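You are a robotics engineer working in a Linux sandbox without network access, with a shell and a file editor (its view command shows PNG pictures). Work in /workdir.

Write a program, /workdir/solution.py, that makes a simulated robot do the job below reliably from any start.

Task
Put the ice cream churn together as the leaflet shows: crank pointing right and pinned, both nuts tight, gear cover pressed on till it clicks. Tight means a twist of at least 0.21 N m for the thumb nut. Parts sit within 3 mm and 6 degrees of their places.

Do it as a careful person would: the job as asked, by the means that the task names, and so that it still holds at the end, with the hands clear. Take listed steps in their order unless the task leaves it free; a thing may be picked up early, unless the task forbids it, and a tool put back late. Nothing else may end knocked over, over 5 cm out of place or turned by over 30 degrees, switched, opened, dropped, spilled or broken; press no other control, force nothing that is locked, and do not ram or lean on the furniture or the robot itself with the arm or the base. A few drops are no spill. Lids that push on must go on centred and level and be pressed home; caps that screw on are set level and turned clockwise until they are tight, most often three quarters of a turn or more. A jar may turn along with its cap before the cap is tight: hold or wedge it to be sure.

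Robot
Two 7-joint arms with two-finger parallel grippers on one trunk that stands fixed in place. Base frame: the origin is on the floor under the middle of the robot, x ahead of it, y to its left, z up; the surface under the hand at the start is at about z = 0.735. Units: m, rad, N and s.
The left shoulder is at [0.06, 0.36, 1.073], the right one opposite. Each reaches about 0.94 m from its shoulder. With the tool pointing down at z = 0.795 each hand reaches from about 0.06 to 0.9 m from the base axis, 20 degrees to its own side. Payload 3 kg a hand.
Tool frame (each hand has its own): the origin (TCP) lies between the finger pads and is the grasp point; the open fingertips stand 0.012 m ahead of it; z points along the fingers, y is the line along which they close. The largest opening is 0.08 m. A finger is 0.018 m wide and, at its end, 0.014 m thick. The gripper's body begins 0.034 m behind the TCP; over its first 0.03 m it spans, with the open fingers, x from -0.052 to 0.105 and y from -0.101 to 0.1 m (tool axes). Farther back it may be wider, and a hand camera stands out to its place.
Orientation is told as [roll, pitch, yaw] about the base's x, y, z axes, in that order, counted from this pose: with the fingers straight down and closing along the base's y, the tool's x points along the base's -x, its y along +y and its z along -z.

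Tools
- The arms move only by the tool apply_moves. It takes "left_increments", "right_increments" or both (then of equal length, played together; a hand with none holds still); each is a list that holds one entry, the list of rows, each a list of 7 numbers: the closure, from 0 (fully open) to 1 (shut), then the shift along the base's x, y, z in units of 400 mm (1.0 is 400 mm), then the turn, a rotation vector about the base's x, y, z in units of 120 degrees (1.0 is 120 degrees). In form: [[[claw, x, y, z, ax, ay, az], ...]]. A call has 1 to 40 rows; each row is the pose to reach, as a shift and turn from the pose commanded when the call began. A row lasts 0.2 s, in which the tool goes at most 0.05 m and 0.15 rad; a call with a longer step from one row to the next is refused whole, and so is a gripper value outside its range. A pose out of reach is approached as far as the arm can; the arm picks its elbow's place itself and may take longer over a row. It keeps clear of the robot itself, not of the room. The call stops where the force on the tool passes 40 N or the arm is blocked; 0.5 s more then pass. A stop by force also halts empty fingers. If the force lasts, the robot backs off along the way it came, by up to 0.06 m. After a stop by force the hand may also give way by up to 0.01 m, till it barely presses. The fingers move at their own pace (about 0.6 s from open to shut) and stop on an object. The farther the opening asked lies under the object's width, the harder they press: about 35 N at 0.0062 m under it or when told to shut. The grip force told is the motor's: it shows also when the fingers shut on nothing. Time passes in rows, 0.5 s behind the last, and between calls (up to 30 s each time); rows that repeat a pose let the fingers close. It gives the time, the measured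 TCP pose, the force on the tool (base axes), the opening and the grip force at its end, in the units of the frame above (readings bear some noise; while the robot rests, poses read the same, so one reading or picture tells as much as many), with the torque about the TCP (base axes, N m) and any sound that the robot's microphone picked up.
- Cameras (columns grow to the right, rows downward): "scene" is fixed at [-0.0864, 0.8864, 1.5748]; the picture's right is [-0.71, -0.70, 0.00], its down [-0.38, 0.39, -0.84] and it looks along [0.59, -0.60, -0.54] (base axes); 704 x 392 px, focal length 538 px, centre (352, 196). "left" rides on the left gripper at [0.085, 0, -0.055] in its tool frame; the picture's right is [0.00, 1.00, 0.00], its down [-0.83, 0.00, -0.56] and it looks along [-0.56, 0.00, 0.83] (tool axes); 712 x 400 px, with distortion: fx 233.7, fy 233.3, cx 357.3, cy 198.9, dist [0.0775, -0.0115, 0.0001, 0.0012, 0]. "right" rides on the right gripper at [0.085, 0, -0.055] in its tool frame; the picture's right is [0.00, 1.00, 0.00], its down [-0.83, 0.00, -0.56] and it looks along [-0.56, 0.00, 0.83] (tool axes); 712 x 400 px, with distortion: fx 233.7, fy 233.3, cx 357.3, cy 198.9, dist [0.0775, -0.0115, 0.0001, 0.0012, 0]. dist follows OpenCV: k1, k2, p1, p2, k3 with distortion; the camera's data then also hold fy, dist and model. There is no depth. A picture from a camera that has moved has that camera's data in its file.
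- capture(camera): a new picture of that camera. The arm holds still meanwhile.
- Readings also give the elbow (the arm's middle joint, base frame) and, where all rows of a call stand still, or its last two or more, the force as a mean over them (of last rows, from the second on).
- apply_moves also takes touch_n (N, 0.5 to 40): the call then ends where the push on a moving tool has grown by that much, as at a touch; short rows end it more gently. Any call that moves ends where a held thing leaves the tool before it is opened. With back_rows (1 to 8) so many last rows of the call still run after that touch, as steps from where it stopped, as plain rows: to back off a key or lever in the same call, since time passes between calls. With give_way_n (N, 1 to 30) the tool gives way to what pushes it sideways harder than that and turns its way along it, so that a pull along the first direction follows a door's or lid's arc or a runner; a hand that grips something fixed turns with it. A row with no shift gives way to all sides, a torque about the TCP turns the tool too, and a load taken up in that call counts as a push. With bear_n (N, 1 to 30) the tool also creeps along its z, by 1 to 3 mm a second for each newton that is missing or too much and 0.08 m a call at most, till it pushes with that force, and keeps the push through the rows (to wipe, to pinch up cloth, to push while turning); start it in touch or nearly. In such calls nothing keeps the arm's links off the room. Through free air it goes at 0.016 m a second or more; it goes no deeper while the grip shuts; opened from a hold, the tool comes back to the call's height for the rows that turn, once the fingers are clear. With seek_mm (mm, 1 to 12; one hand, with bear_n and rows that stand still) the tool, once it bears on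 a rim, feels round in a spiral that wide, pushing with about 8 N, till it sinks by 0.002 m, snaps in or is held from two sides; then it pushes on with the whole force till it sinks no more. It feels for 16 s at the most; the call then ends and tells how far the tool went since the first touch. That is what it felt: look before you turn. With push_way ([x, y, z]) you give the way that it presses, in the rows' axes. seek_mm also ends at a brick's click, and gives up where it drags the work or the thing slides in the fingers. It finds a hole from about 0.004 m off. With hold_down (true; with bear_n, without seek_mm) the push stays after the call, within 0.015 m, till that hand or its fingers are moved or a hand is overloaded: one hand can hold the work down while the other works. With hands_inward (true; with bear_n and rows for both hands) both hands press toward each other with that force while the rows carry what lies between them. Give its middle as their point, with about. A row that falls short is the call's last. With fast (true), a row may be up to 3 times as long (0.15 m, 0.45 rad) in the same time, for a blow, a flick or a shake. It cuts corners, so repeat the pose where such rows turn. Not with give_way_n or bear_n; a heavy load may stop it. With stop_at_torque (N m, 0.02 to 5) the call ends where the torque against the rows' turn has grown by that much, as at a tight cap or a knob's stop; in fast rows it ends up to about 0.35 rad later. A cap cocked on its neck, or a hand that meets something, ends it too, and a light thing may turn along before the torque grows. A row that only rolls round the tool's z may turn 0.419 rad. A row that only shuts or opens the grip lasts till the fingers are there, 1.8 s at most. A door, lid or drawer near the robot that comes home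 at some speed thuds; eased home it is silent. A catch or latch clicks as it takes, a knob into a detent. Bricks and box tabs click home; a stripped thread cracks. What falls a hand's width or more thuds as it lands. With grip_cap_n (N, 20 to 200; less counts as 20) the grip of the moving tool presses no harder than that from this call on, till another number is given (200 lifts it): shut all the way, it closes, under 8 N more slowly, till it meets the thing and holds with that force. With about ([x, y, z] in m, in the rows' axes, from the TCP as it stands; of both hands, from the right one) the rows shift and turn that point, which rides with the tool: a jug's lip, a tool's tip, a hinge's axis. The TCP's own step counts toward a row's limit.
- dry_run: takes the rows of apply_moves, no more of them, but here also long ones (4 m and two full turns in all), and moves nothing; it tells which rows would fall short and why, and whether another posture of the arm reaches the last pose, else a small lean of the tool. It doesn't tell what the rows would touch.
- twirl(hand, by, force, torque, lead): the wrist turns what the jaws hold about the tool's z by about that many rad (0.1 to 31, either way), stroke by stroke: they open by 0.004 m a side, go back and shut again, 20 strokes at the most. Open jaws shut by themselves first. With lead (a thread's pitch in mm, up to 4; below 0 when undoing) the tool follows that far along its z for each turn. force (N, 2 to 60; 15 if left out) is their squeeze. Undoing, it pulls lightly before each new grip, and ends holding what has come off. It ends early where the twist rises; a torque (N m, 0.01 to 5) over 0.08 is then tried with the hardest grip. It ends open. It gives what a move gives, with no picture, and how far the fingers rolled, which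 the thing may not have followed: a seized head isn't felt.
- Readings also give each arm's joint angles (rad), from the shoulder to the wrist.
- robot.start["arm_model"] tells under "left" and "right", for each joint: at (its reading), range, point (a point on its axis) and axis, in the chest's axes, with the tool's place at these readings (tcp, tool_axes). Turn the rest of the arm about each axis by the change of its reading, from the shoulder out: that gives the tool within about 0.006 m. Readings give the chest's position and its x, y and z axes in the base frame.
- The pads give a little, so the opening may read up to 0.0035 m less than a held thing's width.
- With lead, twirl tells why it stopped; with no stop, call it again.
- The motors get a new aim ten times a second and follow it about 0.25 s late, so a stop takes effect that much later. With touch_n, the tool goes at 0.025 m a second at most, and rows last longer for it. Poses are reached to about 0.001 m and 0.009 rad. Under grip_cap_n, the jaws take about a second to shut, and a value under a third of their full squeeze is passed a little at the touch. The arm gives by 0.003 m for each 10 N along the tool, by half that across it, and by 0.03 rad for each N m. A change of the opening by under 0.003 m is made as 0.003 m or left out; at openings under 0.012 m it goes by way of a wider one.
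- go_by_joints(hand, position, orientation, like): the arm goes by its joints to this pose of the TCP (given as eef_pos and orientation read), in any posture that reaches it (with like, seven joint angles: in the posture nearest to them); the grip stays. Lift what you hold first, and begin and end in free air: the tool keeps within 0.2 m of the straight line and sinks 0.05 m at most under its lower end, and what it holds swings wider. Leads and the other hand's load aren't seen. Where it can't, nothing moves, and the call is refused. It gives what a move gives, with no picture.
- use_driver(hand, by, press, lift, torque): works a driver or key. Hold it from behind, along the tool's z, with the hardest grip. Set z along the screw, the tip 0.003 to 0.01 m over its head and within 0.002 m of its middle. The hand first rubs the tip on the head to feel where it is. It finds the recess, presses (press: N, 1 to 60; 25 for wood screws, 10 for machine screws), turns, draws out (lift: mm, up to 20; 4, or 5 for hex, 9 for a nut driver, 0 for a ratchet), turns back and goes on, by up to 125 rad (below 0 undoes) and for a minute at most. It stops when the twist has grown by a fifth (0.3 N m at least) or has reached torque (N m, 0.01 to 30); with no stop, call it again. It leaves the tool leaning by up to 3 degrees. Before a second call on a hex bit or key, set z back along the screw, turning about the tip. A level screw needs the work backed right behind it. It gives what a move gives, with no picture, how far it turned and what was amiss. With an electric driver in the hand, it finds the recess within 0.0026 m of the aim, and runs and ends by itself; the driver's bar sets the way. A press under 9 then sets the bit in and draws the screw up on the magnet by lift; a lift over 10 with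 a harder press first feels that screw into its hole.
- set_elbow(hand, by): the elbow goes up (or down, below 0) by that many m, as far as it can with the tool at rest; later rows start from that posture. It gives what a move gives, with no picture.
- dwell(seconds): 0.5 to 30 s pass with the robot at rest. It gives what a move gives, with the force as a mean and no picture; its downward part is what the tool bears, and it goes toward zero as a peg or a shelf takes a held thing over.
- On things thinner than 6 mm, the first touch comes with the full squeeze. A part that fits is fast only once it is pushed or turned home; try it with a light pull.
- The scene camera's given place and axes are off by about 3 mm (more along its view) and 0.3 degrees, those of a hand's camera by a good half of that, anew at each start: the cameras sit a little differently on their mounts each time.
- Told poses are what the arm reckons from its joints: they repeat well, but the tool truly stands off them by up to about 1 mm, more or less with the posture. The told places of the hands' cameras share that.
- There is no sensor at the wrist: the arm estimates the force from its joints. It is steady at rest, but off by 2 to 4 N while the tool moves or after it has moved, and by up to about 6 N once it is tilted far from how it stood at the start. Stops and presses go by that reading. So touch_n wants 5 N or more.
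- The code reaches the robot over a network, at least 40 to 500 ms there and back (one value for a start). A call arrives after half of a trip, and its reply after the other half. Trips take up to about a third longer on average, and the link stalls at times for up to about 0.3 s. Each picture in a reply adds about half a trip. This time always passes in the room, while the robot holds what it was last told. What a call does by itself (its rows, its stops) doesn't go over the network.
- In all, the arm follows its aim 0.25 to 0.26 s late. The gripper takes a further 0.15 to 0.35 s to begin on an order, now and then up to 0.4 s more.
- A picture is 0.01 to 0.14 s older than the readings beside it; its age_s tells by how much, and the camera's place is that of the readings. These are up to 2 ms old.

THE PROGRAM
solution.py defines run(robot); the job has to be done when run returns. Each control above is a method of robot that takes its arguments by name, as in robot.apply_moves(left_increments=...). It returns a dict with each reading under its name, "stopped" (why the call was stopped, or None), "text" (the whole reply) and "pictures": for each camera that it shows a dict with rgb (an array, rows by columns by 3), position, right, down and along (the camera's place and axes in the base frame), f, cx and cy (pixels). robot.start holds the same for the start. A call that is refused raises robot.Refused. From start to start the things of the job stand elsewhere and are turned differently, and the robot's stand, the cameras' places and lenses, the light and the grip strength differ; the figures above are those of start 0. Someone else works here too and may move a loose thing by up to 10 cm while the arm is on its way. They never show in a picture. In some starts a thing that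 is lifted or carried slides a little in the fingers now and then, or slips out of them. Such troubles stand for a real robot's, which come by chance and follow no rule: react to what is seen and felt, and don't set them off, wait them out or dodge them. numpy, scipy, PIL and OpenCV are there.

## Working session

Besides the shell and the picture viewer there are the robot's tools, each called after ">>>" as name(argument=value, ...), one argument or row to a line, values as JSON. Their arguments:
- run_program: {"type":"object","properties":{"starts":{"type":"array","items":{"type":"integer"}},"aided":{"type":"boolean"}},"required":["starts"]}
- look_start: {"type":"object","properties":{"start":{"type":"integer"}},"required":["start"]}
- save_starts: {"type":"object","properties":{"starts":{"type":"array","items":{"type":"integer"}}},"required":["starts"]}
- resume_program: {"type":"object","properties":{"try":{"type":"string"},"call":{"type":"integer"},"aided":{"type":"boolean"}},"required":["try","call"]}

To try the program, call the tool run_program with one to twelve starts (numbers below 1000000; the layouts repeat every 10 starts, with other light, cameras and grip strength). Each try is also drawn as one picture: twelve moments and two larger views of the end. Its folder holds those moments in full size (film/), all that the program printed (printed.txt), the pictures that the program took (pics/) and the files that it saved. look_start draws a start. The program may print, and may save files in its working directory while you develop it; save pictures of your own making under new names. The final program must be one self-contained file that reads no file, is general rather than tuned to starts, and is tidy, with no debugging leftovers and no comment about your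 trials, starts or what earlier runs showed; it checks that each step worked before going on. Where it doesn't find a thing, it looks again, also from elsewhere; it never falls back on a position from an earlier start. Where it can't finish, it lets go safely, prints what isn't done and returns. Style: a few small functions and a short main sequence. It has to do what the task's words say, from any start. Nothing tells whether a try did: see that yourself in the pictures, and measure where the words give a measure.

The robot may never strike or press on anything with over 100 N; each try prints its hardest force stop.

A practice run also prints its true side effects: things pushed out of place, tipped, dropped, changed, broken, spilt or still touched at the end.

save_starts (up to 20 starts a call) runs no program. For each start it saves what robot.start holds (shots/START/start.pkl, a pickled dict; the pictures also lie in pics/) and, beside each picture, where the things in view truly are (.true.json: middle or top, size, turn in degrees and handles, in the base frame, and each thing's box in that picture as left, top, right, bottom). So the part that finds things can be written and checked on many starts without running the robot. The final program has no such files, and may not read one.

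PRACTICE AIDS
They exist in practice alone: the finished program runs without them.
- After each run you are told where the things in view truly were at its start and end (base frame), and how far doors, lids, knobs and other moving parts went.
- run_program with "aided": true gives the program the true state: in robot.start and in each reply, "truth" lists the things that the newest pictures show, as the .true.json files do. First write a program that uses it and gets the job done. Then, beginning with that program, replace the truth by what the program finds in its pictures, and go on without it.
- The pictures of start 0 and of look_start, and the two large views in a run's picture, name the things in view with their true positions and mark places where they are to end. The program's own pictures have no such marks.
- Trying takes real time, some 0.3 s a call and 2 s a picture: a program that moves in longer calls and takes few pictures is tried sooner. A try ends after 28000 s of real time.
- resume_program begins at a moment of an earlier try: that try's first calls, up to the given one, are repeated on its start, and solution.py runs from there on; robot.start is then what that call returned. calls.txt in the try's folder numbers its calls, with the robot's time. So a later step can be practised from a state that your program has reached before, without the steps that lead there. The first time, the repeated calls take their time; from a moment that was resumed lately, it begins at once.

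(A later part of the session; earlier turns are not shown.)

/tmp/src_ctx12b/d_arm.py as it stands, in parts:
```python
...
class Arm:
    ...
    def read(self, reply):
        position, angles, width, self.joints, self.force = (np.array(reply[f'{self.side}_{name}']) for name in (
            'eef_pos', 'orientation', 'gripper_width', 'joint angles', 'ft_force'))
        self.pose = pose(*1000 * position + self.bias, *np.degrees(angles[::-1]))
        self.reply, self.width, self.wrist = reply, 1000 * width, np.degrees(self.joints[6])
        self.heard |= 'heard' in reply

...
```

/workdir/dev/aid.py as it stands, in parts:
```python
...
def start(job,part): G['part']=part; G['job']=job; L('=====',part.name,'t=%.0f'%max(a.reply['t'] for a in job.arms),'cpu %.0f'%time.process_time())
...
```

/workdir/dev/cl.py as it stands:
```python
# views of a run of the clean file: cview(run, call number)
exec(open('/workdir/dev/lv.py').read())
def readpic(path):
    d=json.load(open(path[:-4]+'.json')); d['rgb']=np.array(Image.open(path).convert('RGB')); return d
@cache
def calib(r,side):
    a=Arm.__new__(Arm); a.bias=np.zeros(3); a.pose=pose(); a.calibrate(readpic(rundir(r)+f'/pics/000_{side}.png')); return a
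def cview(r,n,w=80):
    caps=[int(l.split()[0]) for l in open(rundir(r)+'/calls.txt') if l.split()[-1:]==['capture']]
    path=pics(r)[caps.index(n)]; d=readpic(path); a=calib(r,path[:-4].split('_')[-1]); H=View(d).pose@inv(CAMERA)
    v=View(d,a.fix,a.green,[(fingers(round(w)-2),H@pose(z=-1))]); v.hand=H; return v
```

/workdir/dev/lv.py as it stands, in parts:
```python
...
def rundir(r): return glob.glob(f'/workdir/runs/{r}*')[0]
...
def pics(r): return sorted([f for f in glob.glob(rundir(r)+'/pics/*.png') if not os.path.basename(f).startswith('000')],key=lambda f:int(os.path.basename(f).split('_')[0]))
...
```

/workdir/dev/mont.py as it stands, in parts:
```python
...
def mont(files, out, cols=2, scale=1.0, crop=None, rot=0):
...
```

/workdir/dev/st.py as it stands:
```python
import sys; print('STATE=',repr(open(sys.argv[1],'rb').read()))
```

View /workdir/runs/056_start112/film.png

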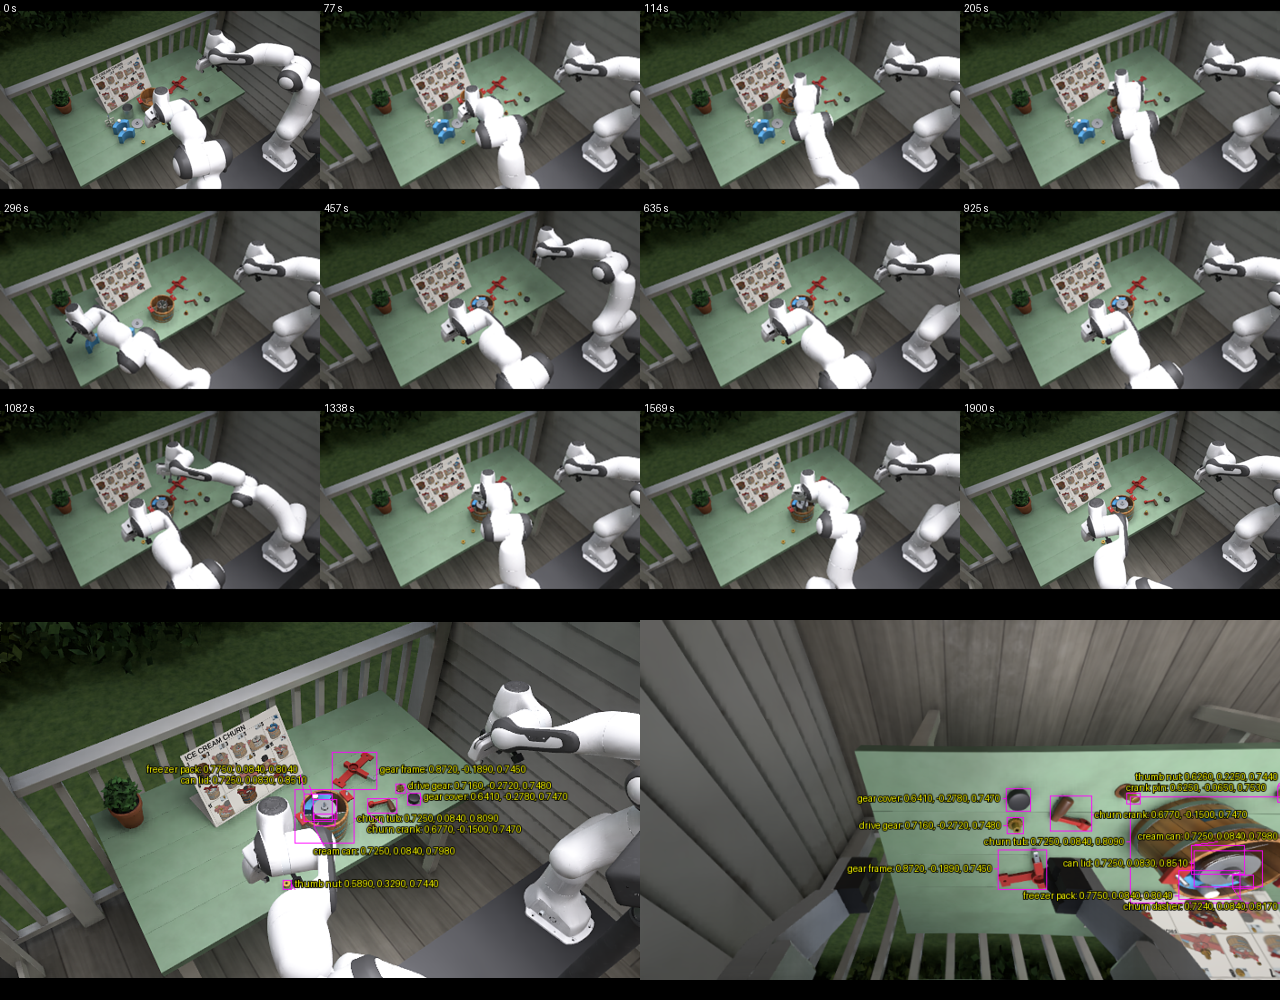

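View /workdir/runs/056_start113/film.png

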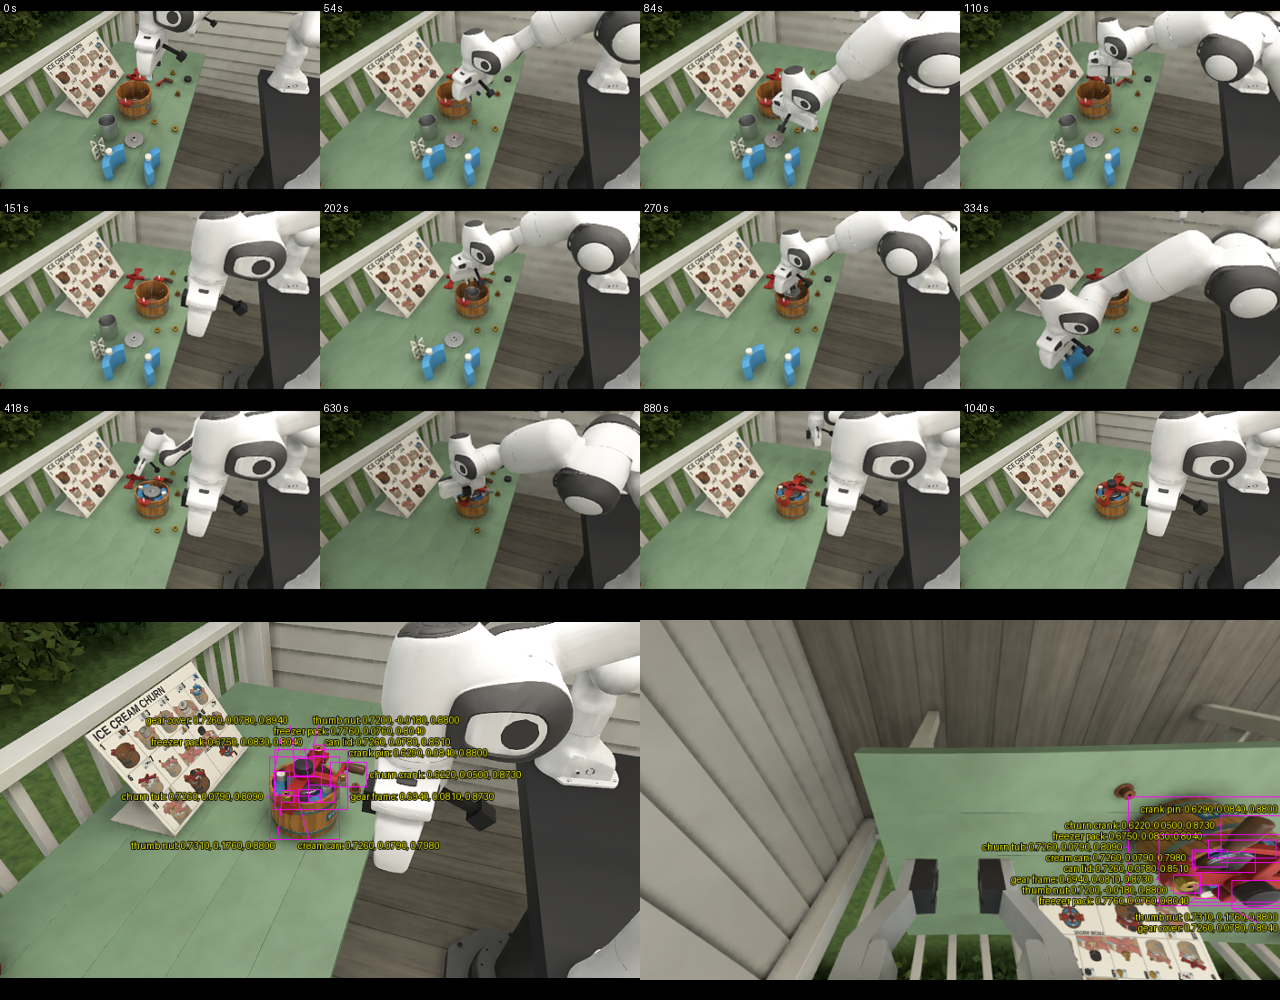

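```bash
cd /workdir; cat dev/lv.py; cat dev/res.sh; cat dev/mk.sh; tail -90 runs/056_start113/calls.txt | tr '\n' ';'; ls runs/056_start113/pics | tail -32 | tr '\n' ' '; ls runs/056_start113/film
```

```text
exec(open('/workdir/dev/sv.py').read())
def rundir(r): return glob.glob(f'/workdir/runs/{r}*')[0]
def recs(r): return pickle.load(open(rundir(r)+'/views.pkl','rb'))
def pics(r): return sorted([f for f in glob.glob(rundir(r)+'/pics/*.png') if not os.path.basename(f).startswith('000')],key=lambda f:int(os.path.basename(f).split('_')[0]))
def getview(r,n):
    R_=recs(r); i=[x[0] for x in R_].index(n); _,side,H,fix,green,w,tr,parts=R_[i]
    path=pics(r)[i-len(R_)][:-4]; d=json.load(open(path+'.json')); d['rgb']=np.array(Image.open(path+'.png').convert('RGB'))
    v=View(d,fix,green,[(fingers(round(w)-2),H@pose(z=-1))]); v.hand=H; v.parts=parts; v.truth=tr
    v.bodies=[(SH[a],T) for a,T,lost,b in parts if not lost]
    return v
def show(r,ns,box=(0,0,712,400),S=1,cols=2,over=False):
    ims=[]
    for n in ns:
        v=getview(r,n); ims.append(overlay(v,v.bodies,S,box=box,maxw=2000) if over else cv2.resize(v.image[box[1]:box[3],box[0]:box[2]],None,fx=S,fy=S,interpolation=cv2.INTER_CUBIC).clip(0,255).astype(np.uint8))
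    mont(ims,'/tmp/m.png',cols)
#!/bin/bash
# res.sh STATEFILE < run code
cd /workdir; (python3 dev/st.py $1; cat -) | dev/mk.sh
#!/bin/bash
cd /workdir; cat src/*.py dev/aid.py - > solution.py
296 888.8 s apply_moves;297 889.1 s capture;298 890.4 s apply_moves;299 892.6 s apply_moves;300 892.8 s capture;301 894.7 s apply_moves;302 896.6 s apply_moves;303 897.9 s apply_moves;304 899.5 s apply_moves;305 901.4 s apply_moves;306 904.3 s apply_moves;307 905.2 s apply_moves;308 905.3 s capture;309 907.5 s apply_moves;310 911.6 s apply_moves;311 914.2 s apply_moves;312 915.3 s apply_moves;313 917.0 s apply_moves;314 918.5 s apply_moves;315 918.6 s capture;316 923.5 s apply_moves;317 923.6 s capture;318 924.9 s apply_moves;319 927.4 s apply_moves;320 927.6 s capture;321 929.0 s apply_moves;322 930.9 s apply_moves;323 932.7 s apply_moves;324 934.4 s apply_moves;325 936.4 s apply_moves;326 939.3 s apply_moves;327 940.2 s apply_moves;328 940.3 s capture;329 942.5 s apply_moves;330 947.0 s apply_moves;331 949.7 s apply_moves;332 952.4 s apply_moves;333 955.1 s apply_moves;334 958.0 s apply_moves;335 958.9 s apply_moves;336 960.2 s apply_moves;337 961.6 s apply_moves;338 961.8 s capture;339 964.7 s apply_moves;340 966.8 s apply_moves;341 967.0 s capture;342 968.1 s apply_moves;343 970.8 s apply_moves;344 971.0 s capture;345 972.4 s apply_moves;346 974.2 s apply_moves;347 975.5 s apply_moves;348 977.2 s apply_moves;349 979.3 s apply_moves;350 981.3 s apply_moves;351 982.6 s apply_moves;352 982.8 s capture;353 985.4 s apply_moves;354 987.7 s apply_moves;355 990.4 s apply_moves;356 993.1 s apply_moves;357 995.7 s apply_moves;358 996.6 s apply_moves;359 998.3 s apply_moves;360 999.7 s apply_moves;361 999.9 s capture;362 1002.4 s apply_moves;363 1004.0 s apply_moves;364 1004.2 s capture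;365 1005.6 s apply_moves;366 1008.1 s apply_moves;367 1008.3 s capture;368 1009.6 s apply_moves;369 1011.5 s apply_moves;370 1012.7 s apply_moves;371 1014.4 s apply_moves;372 1016.5 s apply_moves;373 1018.2 s apply_moves;374 1019.0 s apply_moves;375 1019.2 s capture;376 1021.2 s apply_moves;377 1026.3 s apply_moves;378 1029.0 s apply_moves;379 1030.1 s apply_moves;380 1031.6 s apply_moves;381 1033.1 s apply_moves;382 1033.3 s capture;383 1034.2 s apply_moves;384 1035.1 s apply_moves;385 1039.6 s apply_moves;340_right.json 340_right.png 343_right.json 343_right.png 351_right.json 351_right.png 358_right.json 358_right.png 360_right.json 360_right.png 364_right.json 364_right.png 372_right.json 372_right.png 382_right.json 382_right.png 385_right.json 385_right.png 388_right.json 388_right.png 397_right.json 397_right.png 406_right.json 406_right.png 409_right.json 409_right.png 412_right.json 412_right.png 420_right.json 420_right.png 428_right.json 428_right.png 00_0s.png
01_54s.png
02_84s.png
03_110s.png
04_151s.png
05_202s.png
06_270s.png
07_334s.png
08_418s.png
09_630s.png
10_880s.png
11_1040s.png
```

```bash
cd /workdir; cat dev/aid.py | head -220
```

```text
# ---- dev logging (never in the final file)
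import pickle, time, traceback, warnings
warnings.filterwarnings('ignore')
np.set_printoptions(precision=1, suppress=True, linewidth=220)
NAMES={'churn tub':'tub','cream can':'can','churn dasher':'dasher','can lid':'lid','freezer pack':'pack','gear frame':'frame','drive gear':'gear','churn crank':'crank','crank pin':'pin','thumb nut':'nut','gear cover':'cover'}
LOG=open('log.txt','w',buffering=1); LAST={}; G={}
def L(*a): print('#%d'%(G['robot']._n-1+BASE),*a,file=LOG)
BASE=0
def nums(T): return np.r_[T[:3,3],Rotation.from_matrix(T[:3,:3]).as_euler('xyz',degrees=True)[::-1]]
def f(v): return '('+' '.join('%.1f'%x for x in v)+')'
def tilt(T): return np.degrees(np.arccos(np.clip(T[2,2],-1,1)))
def vs(part):
    ts=[t for t in LAST.get('truth',[]) if NAMES.get(t['name'])==part.name]
    if not ts: return ''
    c=part.middle; t=min(ts,key=lambda t:np.linalg.norm(np.array(t['centre'])*1000-c))
    return 'true-est %s yaw %.0f tilt %s/%.0f'%(f(np.array(t['centre'])*1000-c),wrap(t['yaw']+90-yaw_of(part.pose),part.period) if part.period and t['tilt']<30 else 0,t['tilt'],tilt(part.pose))
def hook(cls,name,after=None,before=None):
    old=getattr(cls,name)
    def new(s,*a,**k):
        b=before(s,*a,**k) if before else None
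        r=old(s,*a,**k)
        if after: after(s,r,b,*a,**k)
        return r
    setattr(cls,name,new)
def _read(s,r,b,reply):
    G['robot']=s.robot
    x={k:reply[k] for k in reply if k not in ('text','truth','pictures','stopped','t','arm_model','taken') and not k.startswith(('left_','right_','chest','stop')) and 'joints allow' not in k}
    if x or reply.get('stopped'): L('   ',s.side[0],f(nums(s.pose)),'F',f(reply[s.side+'_ft_force']),'w%.1f'%s.width,(reply.get('stopped') or '').split('): ')[-1].replace('the force on the tool changed by as much as was asked','TOUCH;').split(';')[0][:45],x or '')
hook(Arm,'read',_read)
def look(s):
    r=s.robot.capture(camera=s.side); LAST.clear(); LAST.update(r); a=s.aim; s.locate(r['pictures'][s.side]); d=s.pose[:3,3]-a[:3,3]
    if np.linalg.norm(d)>2.5: L('  OFFSET',f(d))
    v=View(r['pictures'][s.side], s.fix, s.green, [(fingers(round(s.width) - 2), s.pose @ pose(z=-1))])
    G.setdefault('views',[]).append((G['robot']._n-1+BASE,s.side,s.pose,s.fix,s.green,s.width,r.get('truth'),[(p.name,p.pose if p.local is not None else None,p.lost,type(p.base).__name__) for p in G['job'].bench.parts]))
    return v
Arm.look=look
pre=lambda s,p,*a,**k: p.pose if p.local is not None else None
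hook(Bench,'find',lambda s,r,b,p,v,near=None:L('find',p.name,'wide' if near is None else 'near','LOST' if p.lost else f(p.middle)+' yaw %.0f tilt %.0f '%(yaw_of(p.pose),tilt(p.pose))+(vs(p) if near is not None or p.name=='tub' else '')) if p.lost or b is not None else 0,pre)
hook(Bench,'measure',lambda s,r,b,p,v,sp:L('  meas',p.name,'q%.2f'%r,'d',f(nums(inv(b)@p.pose)[:4]),vs(p)),pre)
hook(Bench,'measure_lean',lambda s,r,b,p,v:L('  LEAN',p.name,f(nums(inv(b)@p.pose)),vs(p)) if abs(tilt(b)-tilt(p.pose))+abs(b[2,3]-p.pose[2,3])>0.01 else 0,pre)
hook(Bench,'measure_held',lambda s,r,b,p,v:L('  held',p.name,'q%.2f'%r,'d',f(nums(inv(p.base.pose)@p.pose@inv(b)@p.base.pose)),vs(p)),pre)
hook(Bench,'measure_churn',lambda s,r,b,*a:L('  churn d',f(nums(inv(b)@s.tub.pose)[[0,1,3]]),vs(s.tub).split(' tilt')[0]),lambda s,*a:s.tub.pose)
hook(Bench,'check',lambda s,r,b,v:L('CHECK lost',[p.name for p in s.parts if p.lost]) if r else 0)
hook(Job,'take',lambda s,r,b,p,plan:L('  took w%.1f'%plan.arm.width),lambda s,p,plan:L('take',p.name,plan.arm.side,f(nums(p.pose@plan.grip)),'->',f(nums(plan.end@plan.grip)),'cpu %.0f'%time.process_time()))
hook(Job,'put_down',None,lambda s,p,T:L('PUT DOWN',p.name,f(T[:3,3]),'tilt %.0f'%tilt(T)))
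hook(Job,'drag',None,lambda s,p,*a:L('SHOVE',p.name,f(p.middle),'yaw %.0f tilt %.0f'%(yaw_of(p.pose),tilt(p.pose))))
hook(Arm,'move',lambda s,r,b,g,*a,**k:L('  DRAGGED',s.side,f(nums(b)),'->',f(nums(s.pose)),'F',f(s.force)) if 'bear_n' in k else 0,lambda s,*a,**k:s.pose)
hook(Job,'pull',lambda s,r,b,g,c:L('PULLED',f(nums(b)),[(a.side,f(nums(a.pose))) for a in s.arms if a.pose[0,3]>500]),lambda s,g,c:s.bench.tub.pose)
hook(Arm,'set_jaws',lambda s,r,b,o:L('   pinch w%.1f'%s.width,f(nums(s.pose)),'F',f(s.force),vs(G['job'].bench.dasher)) if o==0 and s.width<9 else 0)
hook(Job,'insert',None,lambda s,p,t:G.update(turn=t))
hook(Job,'release',None,lambda s,p:L('  in',p.name,f(nums(inv(p.target()@G['turn'])@p.pose))))
hook(Bench,'sits_level',lambda s,r,b,p,v:L('  level' if r else 'COCKED','%.1f'%tilt(p.pose),vs(p)))
hook(Arm,'bear',lambda s,r,b,w,n,**k:L('  BEAR',n,'moved',f(s.pose[:3,3]-b[:3,3])) if np.linalg.norm(s.pose[:3,3]-b[:3,3])>1.5 else 0,lambda s,*a,**k:s.pose)
hook(Arm,'untwist',None,lambda s:L('UNTWIST',s.side,f(s.joints)))
def _rec(s):
    m=traceback.format_exc().strip().split('\n')[-1].split('Setback: ')[-1][:110]; L('RECOVER',m); k=(G.get('part'),m); G[k]=G.get(k,0)+1
    if G[k]>=G.get('limit',4): pickle.dump(G.get('views'),open('views.pkl','wb')); raise SystemExit('dev stop: '+m)
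hook(Job,'recover',None,_rec)
def save(job,part):
    G['job']=job; B=job.bench; things=B.parts+[B.leaflet,B.holder]; n=G['robot']._n-1+BASE
    tip=lambda p:next((t for t in [(0,0),*p.rests] if p.figure is Figure(p.shape,p.period,*t)),None) if p.figure else None
    pickle.dump((n,B.parts.index(part),[(p.local,p.mounted,p.lost,tip(p),p.tumbled) for p in things],[(a.fix,a.aim,a.opening,a.green,a.bias) for a in job.arms]),open(f'state_{n}.pkl','wb'))
    pickle.dump(G.get('views'),open('views.pkl','wb'))
def start(job,part): G['part']=part; G['job']=job; L('=====',part.name,'t=%.0f'%max(a.reply['t'] for a in job.arms),'cpu %.0f'%time.process_time())
hook(Job,'achieve',None,start)
hook(Job,'survey',lambda s,r,b:save(s,G['part']),lambda s:save(s,G['part']))
hook(Job,'park',lambda s,r,b:pickle.dump(G.get('views'),open('views.pkl','wb')))
def restore(robot,STATE):
    global BASE
    cal=Arm.calibrate; Arm.calibrate=lambda s,p:0
    class Q: start=dict(robot.start,pictures={'left':0,'right':0}); _n=1
    G['robot']=Q; job=Job(Q); Arm.calibrate=cal; B=job.bench
    BASE,i,ps,ar=pickle.loads(STATE); G['job']=job; G['robot']=robot; BASE+=1-robot._n; G['part']=B.parts[i]
    for p,(T,m,lost,tip,tu) in zip(B.parts+[B.leaflet,B.holder],ps): p.local,p.base,p.lost,p.figure,p.tumbled=T,p.parent if m else None,lost,tip and Figure(p.shape,p.period,*tip),tu
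    for a,(fx,aim,o,g,bias) in zip(job.arms,ar): a.robot,a.fix,a.aim,a.pose,a.opening,a.green,a.bias=robot,fx,aim,aim,o,g,bias
    return job,i
def go_on(robot,STATE,last=99):
    job,i=restore(robot,STATE)
    for part in job.bench.parts[i:last]:
        if not job.achieve(part): print('Not done',part.name); break
    job.park()
def stage_drops(robot,p=0.45,most=None,over_tub=0.0,only=None):
    rng=np.random.default_rng(int(robot.start['pictures']['scene']['rgb'].sum())%100003); old=Job.cruise; count={}
    def cruise(s,arm,goal):
        held=[q for q in s.bench.parts if q.base is arm]
        if held and not count.get(('t',id(s.taken_at),G['robot']._n//8)) and apart(arm.aim,s.taken_at)[0]<30 and count.get(held[0],0)<(most or {}).get(held[0].name,1) and (not only or held[0].name in only) and rng.random()<p:
            q=held[0]; count[q]=count.get(q,0)+1; along=rng.random()<0.55; up=165 if along else rng.uniform(80,165)
            arm.rise(s.taken_at[2,3]+up-arm.aim[2,3],25); path=[arm.aim]
            if along:
                top=pose(z=max(0,arm.aim[2,3]-goal[2,3]))@goal; path=[arm.drawn_in(H) for H in arm.path(top)]
                if rng.random()>=over_tub: path=[H for H in path if np.linalg.norm(H[:2,3]-s.bench.tub.pose[:2,3])>165] or [arm.aim]; k=rng.integers(len(path))
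                else: k=max(0,len(path)-1-rng.integers(4))
                if k: arm.go(path[k-1],35)
                path=path[k:k+2]
            arm.opening=min(80,arm.width+10); arm.play(path+[path[-1]]*2); L('STAGED DROP',q.name,f(nums(path[0])),'up %.0f'%up); arm.set_jaws(0)
            G['limit']=G.get('limit',4); raise Setback('staged %d'%sum(count.values()))
        old(s,arm,goal)
    Job.cruise=cruise
hook(Bench,'find_perched',lambda s,r,b,p,v:L('find PERCHED',p.name,'LOST' if p.lost else f(nums(inv(p.target())@p.pose))+' '+vs(p)))
hook(Bench,'is_seated',lambda s,r,b,p,v:L('find SEATED',p.name,r,vs(p)) if b or not r else 0,lambda s,p,v:p.lost)
def stage_perch(robot,p=0.7,first=None):
    seed=int(robot.start['pictures']['scene']['rgb'].sum())%100003; rng=np.random.default_rng(seed); old=Job.hover; done=set()
    first=rng.choice([1,2,3,4,6,6,7,9,10,11]) if first is None else first
    def hover(s,part,place):
        view=old(s,part,place); i=s.bench.parts.index(part); arm=part.base
        if part not in done and (i==first or i>first and rng.random()<p):
            off=pose(*rng.normal(size=2)*5,0,*rng.normal(size=3)*5); C=pose(*arm.aim[:3,3])
            arm.go(C@off@inv(C)@pose(z=-rng.uniform(0,12))@arm.aim,4)
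            arm.opening=min(80,arm.width+10); arm.play([arm.aim]*3); L('STAGED PERCH',part.name,f(nums(off))); arm.set_jaws(0); done.add(part)
            raise Setback('staged %d'%i)
        done.add(part)
        return view
    Job.hover=hover
ctx7: dislodge (pull tub by ear) works on robot (039_start7).
ctx7: lying pack stood up OK (040_start18); grazing grips cost +4.
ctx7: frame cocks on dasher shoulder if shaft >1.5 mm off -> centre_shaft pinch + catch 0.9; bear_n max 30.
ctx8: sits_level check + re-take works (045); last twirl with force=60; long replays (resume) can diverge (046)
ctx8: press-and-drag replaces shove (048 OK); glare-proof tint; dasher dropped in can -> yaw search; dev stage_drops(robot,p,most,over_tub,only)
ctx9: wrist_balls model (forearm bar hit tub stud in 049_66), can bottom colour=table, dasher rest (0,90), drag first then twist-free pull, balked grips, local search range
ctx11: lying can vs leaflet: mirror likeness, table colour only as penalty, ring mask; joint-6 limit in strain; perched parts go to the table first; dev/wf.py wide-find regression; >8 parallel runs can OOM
```

```bash
cd /workdir; cp solution.py /tmp/clean_056.py; grep -h -B3 -A3 "heard" runs/05[345]*/log.txt runs/051*/log.txt 2>/dev/null | grep -E "heard" | sed 's/.*{/{/' | sort | uniq -c; bash dev/mk.sh <<'EOF'
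def run(robot):
    def tell(tag, r):
        print(tag, {k: r[k] for k in r if k.startswith('right_') and k[6:] in ('eef_pos', 'ft_force', 'gripper_width', 'grasp_force', 'orientation') or k in ('stopped', 'heard')})
    tell('start', robot.start); print(robot.start['text'][-900:])
    row = [[[1, 0, 0, 0, 0, 0, 0]] * 10]
    for f, o in ((8, dict(give_way_n=1.5)), (8, dict(give_way_n=1.5)), (20, {}), (30, {}), (30, {})):
        r = robot.apply_moves(right_increments=row, bear_n=f, push_way=[0, 0, -1], **o); tell(f, r)
        c = robot.capture(camera='right'); print([(t['name'], t['centre'], t['tilt']) for t in c['truth'] if 'cover' in t['name']])
EOF
```

```text
     10 {'heard': 'snap'}
     87 {'heard': 'thud'}
      3 {'heard': 'thud, thud'}
```

>>> resume_program(
  try="056_start113",
  call=330,
  aided=true,
)

```text
start 113: the program ran to its end; ended at 962 s after 10 calls; force stops 0; side effects: churn frame is still touched; churn cover is still touched; picture: runs/057_start113/film.png
truly, at the start (base frame, m): churn tub middle [0.811, 0.107, 0.809], turned -87.0 degrees; cream can middle [0.849, 0.307, 0.784], turned -103.0 degrees; churn dasher middle [0.838, 0.414, 0.799], turned -94.0 degrees; can lid middle [0.733, 0.304, 0.746], turned -111.0 degrees; freezer pack middle [0.752, 0.45, 0.79], turned -101.0 degrees; freezer pack middle [0.608, 0.426, 0.79], turned -87.0 degrees; gear frame middle [0.894, -0.142, 0.745], turned -85.0 degrees; drive gear middle [0.707, -0.264, 0.748], turned -77.0 degrees; churn crank middle [0.723, -0.138, 0.747], turned -108.0 degrees; crank pin middle [0.625, -0.065, 0.753], turned -90.0 degrees; thumb nut middle [0.574, 0.191, 0.744], turned -96.0 degrees; thumb nut middle [0.68, 0.179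, 0.744], turned -118.0 degrees; gear cover middle [0.6, -0.22, 0.747], turned -59.0 degrees
truly, at the end (base frame, m): churn tub middle [0.726, 0.079, 0.809], turned -93.0 degrees; cream can middle [0.726, 0.079, 0.798], turned -124.0 degrees; churn dasher middle [0.725, 0.078, 0.817], turned -93.0 degrees; can lid middle [0.726, 0.078, 0.851], turned -86.0 degrees; freezer pack middle [0.675, 0.083, 0.804], turned 86.0 degrees; freezer pack middle [0.776, 0.076, 0.804], turned -93.0 degrees; gear frame middle [0.694, 0.081, 0.873], turned -93.0 degrees; drive gear middle [0.725, 0.078, 0.884], turned -3.0 degrees; churn crank middle [0.723, -0.138, 0.747], turned -108.0 degrees; crank pin middle [0.625, -0.065, 0.753], turned -90.0 degrees; thumb nut middle [0.731, 0.176, 0.88], turned -113.0 degrees; thumb nut middle [0.72, -0.018, 0.88], turned -106.0 degrees; gear cover middle [0.727, 0.08, 0.895], turned -23.0 degrees; leaflet middle [1.101, 0.041, 0.868], turned -90.0 degrees
start {'stopped': "stopped in row 19 (right hand): the force on the tool changed by as much as was asked; the commanded pose now lies on the row's line, as far along as the tool got", 'right_eef_pos': [0.7251, 0.0786, 0.9012], 'right_orientation': [0.009, -0.11, 0.726], 'right_ft_force': [0.4, -1.1, 1.6], 'right_gripper_width': 0.0452, 'right_grasp_force': 29.2}
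eft_orientation: [0.002, 0.005, 0.0]
left_ft_force: [1.1, 0.8, 0.9]
left_torque: [-0.04, 0.17, 0.19]
left_gripper_width: 0.0335
left_grasp_force: 0.0
left_joint angles: [-0.007, -0.398, -0.084, 2.513, -0.04, 1.031, -0.063]
left_elbow: [0.013, 0.367, 1.3959]
right_eef_pos: [0.7251, 0.0786, 0.9012]
right_orientation: [0.009, -0.11, 0.726]
right_ft_force: [0.4, -1.1, 1.6]
right_torque: [0.07, 0.22, -0.03]
right_gripper_width: 0.0452
right_grasp_force: 29.2
right_joint angles: [0.447, 0.963, 0.222, 1.065, -0.182, 1.025, -0.075]
right_elbow: [0.3281, -0.212, 1.1869]
right joints allow a turn about the tool's z of: [2.269, -3.84]
chest position: [0.0001, -0.0001, 1.0731]
chest axes: [[1.0, 0.0, 0.0], [0.0, 1.0, 0.0], [0.0, 0.0, 1.0]]
stopped in row 19 (right hand): the force on the tool changed by as much as was asked; the commanded pose now lies on the row's line, as far along as the tool got
8 {'stopped': None, 'right_eef_pos': [0.7246, 0.0783, 0.9007], 'right_orientation': [0.004, -0.122, 0.733], 'right_ft_force': [-0.4, -1.5, 7.2], 'right_gripper_width': 0.0452, 'right_grasp_force': 28.5}
[('gear cover', [0.727, 0.08, 0.895], 4)]
8 {'stopped': None, 'right_eef_pos': [0.7246, 0.0781, 0.9009], 'right_orientation': [0.005, -0.123, 0.732], 'right_ft_force': [0.4, -1.3, 7.1], 'right_gripper_width': 0.0452, 'right_grasp_force': 28.5}
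[('gear cover', [0.727, 0.08, 0.895], 4)]
20 {'stopped': None, 'right_eef_pos': [0.7244, 0.0781, 0.9006], 'right_orientation': [0.0, -0.126, 0.73], 'right_ft_force': [-8.4, -6.7, 19.7], 'right_gripper_width': 0.0452, 'right_grasp_force': 28.3}
[('gear cover', [0.727, 0.08, 0.895], 5)]
30 {'stopped': None, 'right_eef_pos': [0.7245, 0.0785, 0.8995], 'right_orientation': [0.009, -0.129, 0.733], 'right_ft_force': [-11.0, -9.0, 29.4], 'right_gripper_width': 0.0452, 'right_grasp_force': 28.9}
[('gear cover', [0.727, 0.08, 0.895], 6)]
30 {'stopped': None, 'right_eef_pos': [0.7245, 0.0784, 0.8994], 'right_orientation': [0.007, -0.131, 0.733], 'right_ft_force': [-8.8, -6.4, 29.7], 'right_gripper_width': 0.0452, 'right_grasp_force': 29.1}
[('gear cover', [0.727, 0.08, 0.895], 6)]
```

```bash
cd /workdir; bash dev/mk.sh <<'EOF'
def run(robot):
    r = robot.start
    print({k: r[k] for k in r if k.startswith('right_') and k[6:] in ('eef_pos', 'ft_force', 'gripper_width', 'grasp_force', 'orientation') or not k.startswith(('left_', 'right_', 'chest', 'text', 'pictures', 'truth', 'arm_model'))})
    c = robot.capture(camera='right'); print([(t['name'], t['centre'], t['tilt']) for t in c['truth'] if 'cover' in t['name']])
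EOF
```

```text
(no output)
```

>>> resume_program(
  try="056_start113",
  call=334,
  aided=true,
)

```text
start 113: the program ran to its end; ended at 958 s after 1 calls; force stops 0; side effects: churn frame is still touched; churn cover is still touched; picture: runs/058_start113/film.png
truly, at the start (base frame, m): churn tub middle [0.811, 0.107, 0.809], turned -87.0 degrees; cream can middle [0.849, 0.307, 0.784], turned -103.0 degrees; churn dasher middle [0.838, 0.414, 0.799], turned -94.0 degrees; can lid middle [0.733, 0.304, 0.746], turned -111.0 degrees; freezer pack middle [0.752, 0.45, 0.79], turned -101.0 degrees; freezer pack middle [0.608, 0.426, 0.79], turned -87.0 degrees; gear frame middle [0.894, -0.142, 0.745], turned -85.0 degrees; drive gear middle [0.707, -0.264, 0.748], turned -77.0 degrees; churn crank middle [0.723, -0.138, 0.747], turned -108.0 degrees; crank pin middle [0.625, -0.065, 0.753], turned -90.0 degrees; thumb nut middle [0.574, 0.191, 0.744], turned -96.0 degrees; thumb nut middle [0.68, 0.179, 0.744], turned -118.0 degrees; gear cover middle [0.6, -0.22, 0.747], turned -59.0 degrees
truly, at the end (base frame, m): churn tub middle [0.726, 0.079, 0.809], turned -93.0 degrees; cream can middle [0.726, 0.079, 0.798], turned -124.0 degrees; can lid middle [0.726, 0.078, 0.851], turned -86.0 degrees; freezer pack middle [0.675, 0.083, 0.804], turned 86.0 degrees; freezer pack middle [0.776, 0.076, 0.804], turned -93.0 degrees; gear frame middle [0.694, 0.081, 0.873], turned -93.0 degrees; drive gear middle [0.725, 0.078, 0.884], turned -3.0 degrees; churn crank middle [0.723, -0.138, 0.747], turned -108.0 degrees; crank pin middle [0.625, -0.065, 0.753], turned -90.0 degrees; thumb nut middle [0.731, 0.176, 0.88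], turned -113.0 degrees; thumb nut middle [0.72, -0.018, 0.88], turned -106.0 degrees; gear cover middle [0.726, 0.079, 0.892], turned -25.0 degrees; leaflet middle [1.101, 0.041, 0.868], turned -90.0 degrees
{'stopped': None, 't': 957.8, 'right_eef_pos': [0.7246, 0.0782, 0.8955], 'right_orientation': [0.011, -0.123, 0.726], 'right_ft_force': [-8.1, -7.6, 29.8], 'right_gripper_width': 0.0455, 'right_grasp_force': 29.2, "right joints allow a turn about the tool's z of": [2.443, -3.84]}
[('gear cover', [0.726, 0.079, 0.892], 0)]
```

```bash
cd /workdir; bash dev/mk.sh <<'EOF'
def run(robot):
    r = robot.start
    print([l for l in r['text'].split('\n') if not l.startswith(('left_','right_','chest'))])
    def tr(tag):
        c = robot.capture(camera='right'); print(tag, [(t['name'], t['centre'], t['tilt']) for t in c['truth'] if 'cover' in t['name']], c['right_eef_pos'], c['right_ft_force'])
    tr('start')
    r = robot.apply_moves(right_increments=[[[1,0,0,15/400,0,0,0]]]); print(r['stopped'], r.get('heard')); tr('relaxed')
    r = robot.apply_moves(right_increments=[[[0.3,0,0,0,0,0,0]]]); print(r['stopped'], r.get('heard')); tr('open')
    r = robot.apply_moves(right_increments=[[[0.3,0,0,30/400,0,0,0]]]); print(r['stopped'], r.get('heard')); tr('up')
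EOF
python3 - <<'EOF'
import sys,glob
exec(open('/workdir/dev/cl.py').read())
r='056_start113'
caps=[int(l.split()[0]) for l in open(rundir(r)+'/calls.txt') if l.split()[-1:]==['capture']]
P=pics(r); ims=[]
for n in (328,338,352,361,375,382):
    im=np.array(Image.open(P[caps.index(n)]).convert('RGB')); ims.append(im)
mont(ims,'/tmp/m.png',2)
EOF
```

```text
(no output)
```

>>> resume_program(
  try="056_start113",
  call=334,
  aided=true,
)

```text
start 113: the program crashed; ended at 958 s after 1 calls; force stops 0; side effects: churn frame is still touched; churn cover is still touched; picture: runs/059_start113/film.png
truly, at the start (base frame, m): churn tub middle [0.811, 0.107, 0.809], turned -87.0 degrees; cream can middle [0.849, 0.307, 0.784], turned -103.0 degrees; churn dasher middle [0.838, 0.414, 0.799], turned -94.0 degrees; can lid middle [0.733, 0.304, 0.746], turned -111.0 degrees; freezer pack middle [0.752, 0.45, 0.79], turned -101.0 degrees; freezer pack middle [0.608, 0.426, 0.79], turned -87.0 degrees; gear frame middle [0.894, -0.142, 0.745], turned -85.0 degrees; drive gear middle [0.707, -0.264, 0.748], turned -77.0 degrees; churn crank middle [0.723, -0.138, 0.747], turned -108.0 degrees; crank pin middle [0.625, -0.065, 0.753], turned -90.0 degrees; thumb nut middle [0.574, 0.191, 0.744], turned -96.0 degrees; thumb nut middle [0.68, 0.179, 0.744], turned -118.0 degrees; gear cover middle [0.6, -0.22, 0.747], turned -59.0 degrees
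truly, at the end (base frame, m): churn tub middle [0.726, 0.079, 0.809], turned -93.0 degrees; cream can middle [0.726, 0.079, 0.798], turned -124.0 degrees; can lid middle [0.726, 0.078, 0.851], turned -86.0 degrees; freezer pack middle [0.675, 0.083, 0.804], turned 86.0 degrees; freezer pack middle [0.776, 0.076, 0.804], turned -93.0 degrees; gear frame middle [0.694, 0.081, 0.873], turned -93.0 degrees; drive gear middle [0.725, 0.078, 0.884], turned -3.0 degrees; churn crank middle [0.723, -0.138, 0.747], turned -108.0 degrees; crank pin middle [0.625, -0.065, 0.753], turned -90.0 degrees; thumb nut middle [0.731, 0.176, 0.88], turned -113.0 degrees; thumb nut middle [0.72, -0.018, 0.88], turned -106.0 degrees; gear cover middle [0.726, 0.079, 0.892], turned -25.0 degrees; leaflet middle [1.101, 0.041, 0.868], turned -90.0 degrees
['t: 957.8', "right joints allow a turn about the tool's z of: [2.443, -3.84]"]
Traceback (most recent call last):
  File "solution.py", line 1757, in run
    tr('start')
    ~~^^^^^^^^^
  File "solution.py", line 1756, in tr
    c = robot.capture(camera='right'); print(tag, [(t['name'], t['centre'], t['tilt']) for t in c['truth'] if 'cover' in t['name']], c['right_eef_pos'], c['right_ft_force'])
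                                                                                                                                     ~^^^^^^^^^^^^^^^^^
KeyError: 'right_eef_pos'
```

View /tmp/m.png

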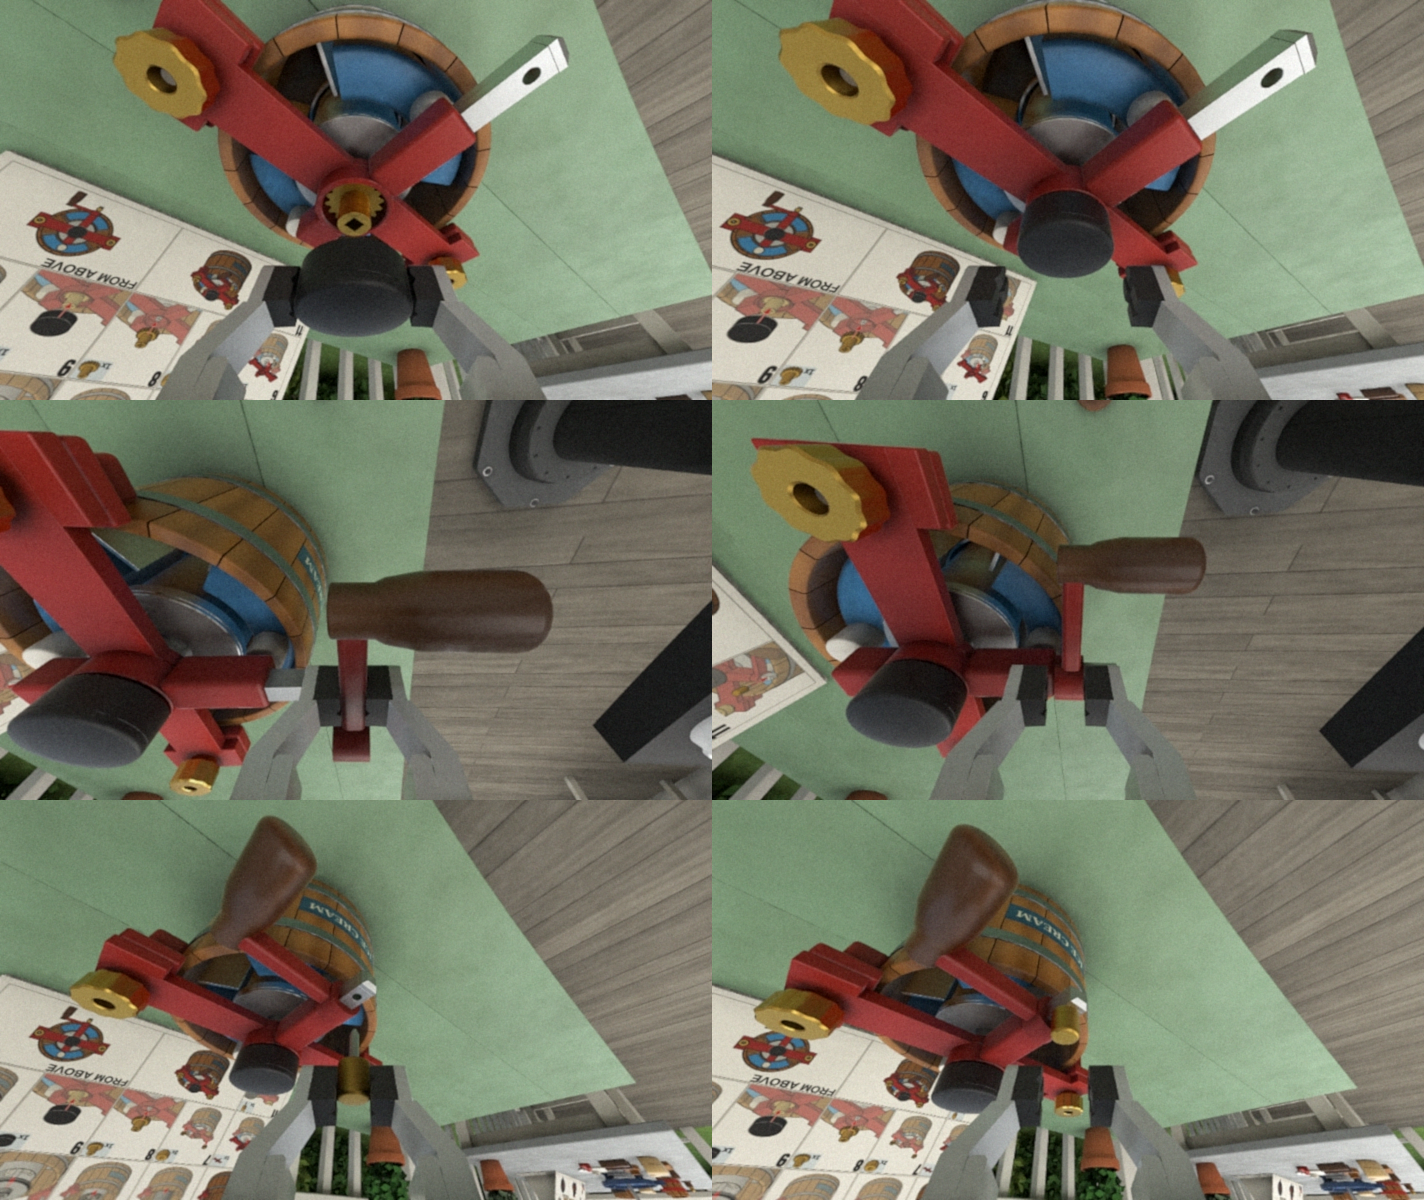

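```bash
cd /workdir; bash dev/mk.sh <<'EOF'
def run(robot):
    def tr(tag, r):
        c = robot.capture(camera='right'); print(tag, r['stopped'], r.get('heard'), [(t['centre'], t['tilt']) for t in c['truth'] if 'cover' in t['name']], r['right_eef_pos'], r['right_ft_force'])
    tr('start', robot.start)
    tr('relaxed', robot.apply_moves(right_increments=[[[1,0,0,z/400,0,0,0] for z in (3,6,9,12,15)]]))
    tr('open', robot.apply_moves(right_increments=[[[0.3,0,0,0,0,0,0]]]))
    tr('up', robot.apply_moves(right_increments=[[[0.3,0,0,30/400,0,0,0]]]))
EOF
```

```text
(no output)
```

>>> resume_program(
  try="056_start113",
  call=334,
  aided=true,
)

```text
start 113: the program ran to its end; ended at 963 s after 7 calls; force stops 0; side effects: none; picture: runs/060_start113/film.png
truly, at the start (base frame, m): churn tub middle [0.811, 0.107, 0.809], turned -87.0 degrees; cream can middle [0.849, 0.307, 0.784], turned -103.0 degrees; churn dasher middle [0.838, 0.414, 0.799], turned -94.0 degrees; can lid middle [0.733, 0.304, 0.746], turned -111.0 degrees; freezer pack middle [0.752, 0.45, 0.79], turned -101.0 degrees; freezer pack middle [0.608, 0.426, 0.79], turned -87.0 degrees; gear frame middle [0.894, -0.142, 0.745], turned -85.0 degrees; drive gear middle [0.707, -0.264, 0.748], turned -77.0 degrees; churn crank middle [0.723, -0.138, 0.747], turned -108.0 degrees; crank pin middle [0.625, -0.065, 0.753], turned -90.0 degrees; thumb nut middle [0.574, 0.191, 0.744], turned -96.0 degrees; thumb nut middle [0.68, 0.179, 0.744], turned -118.0 degrees; gear cover middle [0.6, -0.22, 0.747], turned -59.0 degrees
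truly, at the end (base frame, m): churn tub middle [0.726, 0.079, 0.809], turned -93.0 degrees; cream can middle [0.726, 0.079, 0.798], turned -124.0 degrees; can lid middle [0.726, 0.078, 0.851], turned -86.0 degrees; freezer pack middle [0.675, 0.083, 0.804], turned 86.0 degrees; freezer pack middle [0.776, 0.076, 0.804], turned -93.0 degrees; gear frame middle [0.694, 0.081, 0.873], turned -93.0 degrees; drive gear middle [0.725, 0.078, 0.884], turned -3.0 degrees; churn crank middle [0.723, -0.138, 0.747], turned -108.0 degrees; crank pin middle [0.625, -0.065, 0.753], turned -90.0 degrees; thumb nut middle [0.731, 0.176, 0.88], turned -113.0 degrees; thumb nut middle [0.72, -0.018, 0.88], turned -106.0 degrees; gear cover middle [0.726, 0.079, 0.892], turned -25.0 degrees; leaflet middle [1.101, 0.041, 0.868], turned -90.0 degrees
start None None [([0.726, 0.079, 0.892], 0)] [0.7246, 0.0782, 0.8955] [-8.1, -7.6, 29.8]
relaxed None None [([0.726, 0.079, 0.892], 0)] [0.7246, 0.0782, 0.8955] [0.1, -1.8, 7.6]
open None None [([0.726, 0.079, 0.892], 0)] [0.7246, 0.0782, 0.8954] [0.3, -1.1, 1.9]
up None None [([0.726, 0.079, 0.892], 0)] [0.7237, 0.0775, 0.9209] [0.0, -1.5, -0.2]
```

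```bash
cd /workdir; bash dev/mk.sh <<'EOF'
def run(robot):
    r = robot.start
    print([l for l in r['text'].split('\n') if not l.startswith(('left_','right_','chest'))])
EOF
```

```text
(no output)
```

>>> resume_program(
  try="056_start113",
  call=384,
  aided=true,
)

```text
start 113: the program ran to its end; ended at 1038 s after 0 calls; force stops 1, the hardest at 56 N; side effects: churn cover is still touched; picture: runs/061_start113/film.png
truly, at the start (base frame, m): churn tub middle [0.811, 0.107, 0.809], turned -87.0 degrees; cream can middle [0.849, 0.307, 0.784], turned -103.0 degrees; churn dasher middle [0.838, 0.414, 0.799], turned -94.0 degrees; can lid middle [0.733, 0.304, 0.746], turned -111.0 degrees; freezer pack middle [0.752, 0.45, 0.79], turned -101.0 degrees; freezer pack middle [0.608, 0.426, 0.79], turned -87.0 degrees; gear frame middle [0.894, -0.142, 0.745], turned -85.0 degrees; drive gear middle [0.707, -0.264, 0.748], turned -77.0 degrees; churn crank middle [0.723, -0.138, 0.747], turned -108.0 degrees; crank pin middle [0.625, -0.065, 0.753], turned -90.0 degrees; thumb nut middle [0.574, 0.191, 0.744], turned -96.0 degrees; thumb nut middle [0.68, 0.179, 0.744], turned -118.0 degrees; gear cover middle [0.6, -0.22, 0.747], turned -59.0 degrees
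truly, at the end (base frame, m): churn tub middle [0.726, 0.079, 0.809], turned -93.0 degrees; cream can middle [0.726, 0.079, 0.798], turned -124.0 degrees; churn dasher middle [0.726, 0.079, 0.817], turned -94.0 degrees; can lid middle [0.726, 0.079, 0.851], turned -85.0 degrees; freezer pack middle [0.675, 0.083, 0.804], turned 86.0 degrees; freezer pack middle [0.776, 0.076, 0.804], turned -93.0 degrees; gear frame middle [0.694, 0.081, 0.873], turned -93.0 degrees; drive gear middle [0.739, 0.074, 0.891], turned 58.0 degrees; churn crank middle [0.723, -0.138, 0.747], turned -108.0 degrees; crank pin middle [0.625, -0.065, 0.753], turned -90.0 degrees; thumb nut middle [0.731, 0.176, 0.88], turned -113.0 degrees; thumb nut middle [0.72, -0.018, 0.88], turned -106.0 degrees; gear cover middle [0.692, 0.076, 0.943], turned -57.0 degrees; leaflet middle [1.101, 0.041, 0.868], turned -90.0 degrees
['t: 1037.7', "right joints allow a turn about the tool's z of: [2.443, -4.014]", 'stops so far: 1, the hardest at 56 N']
```

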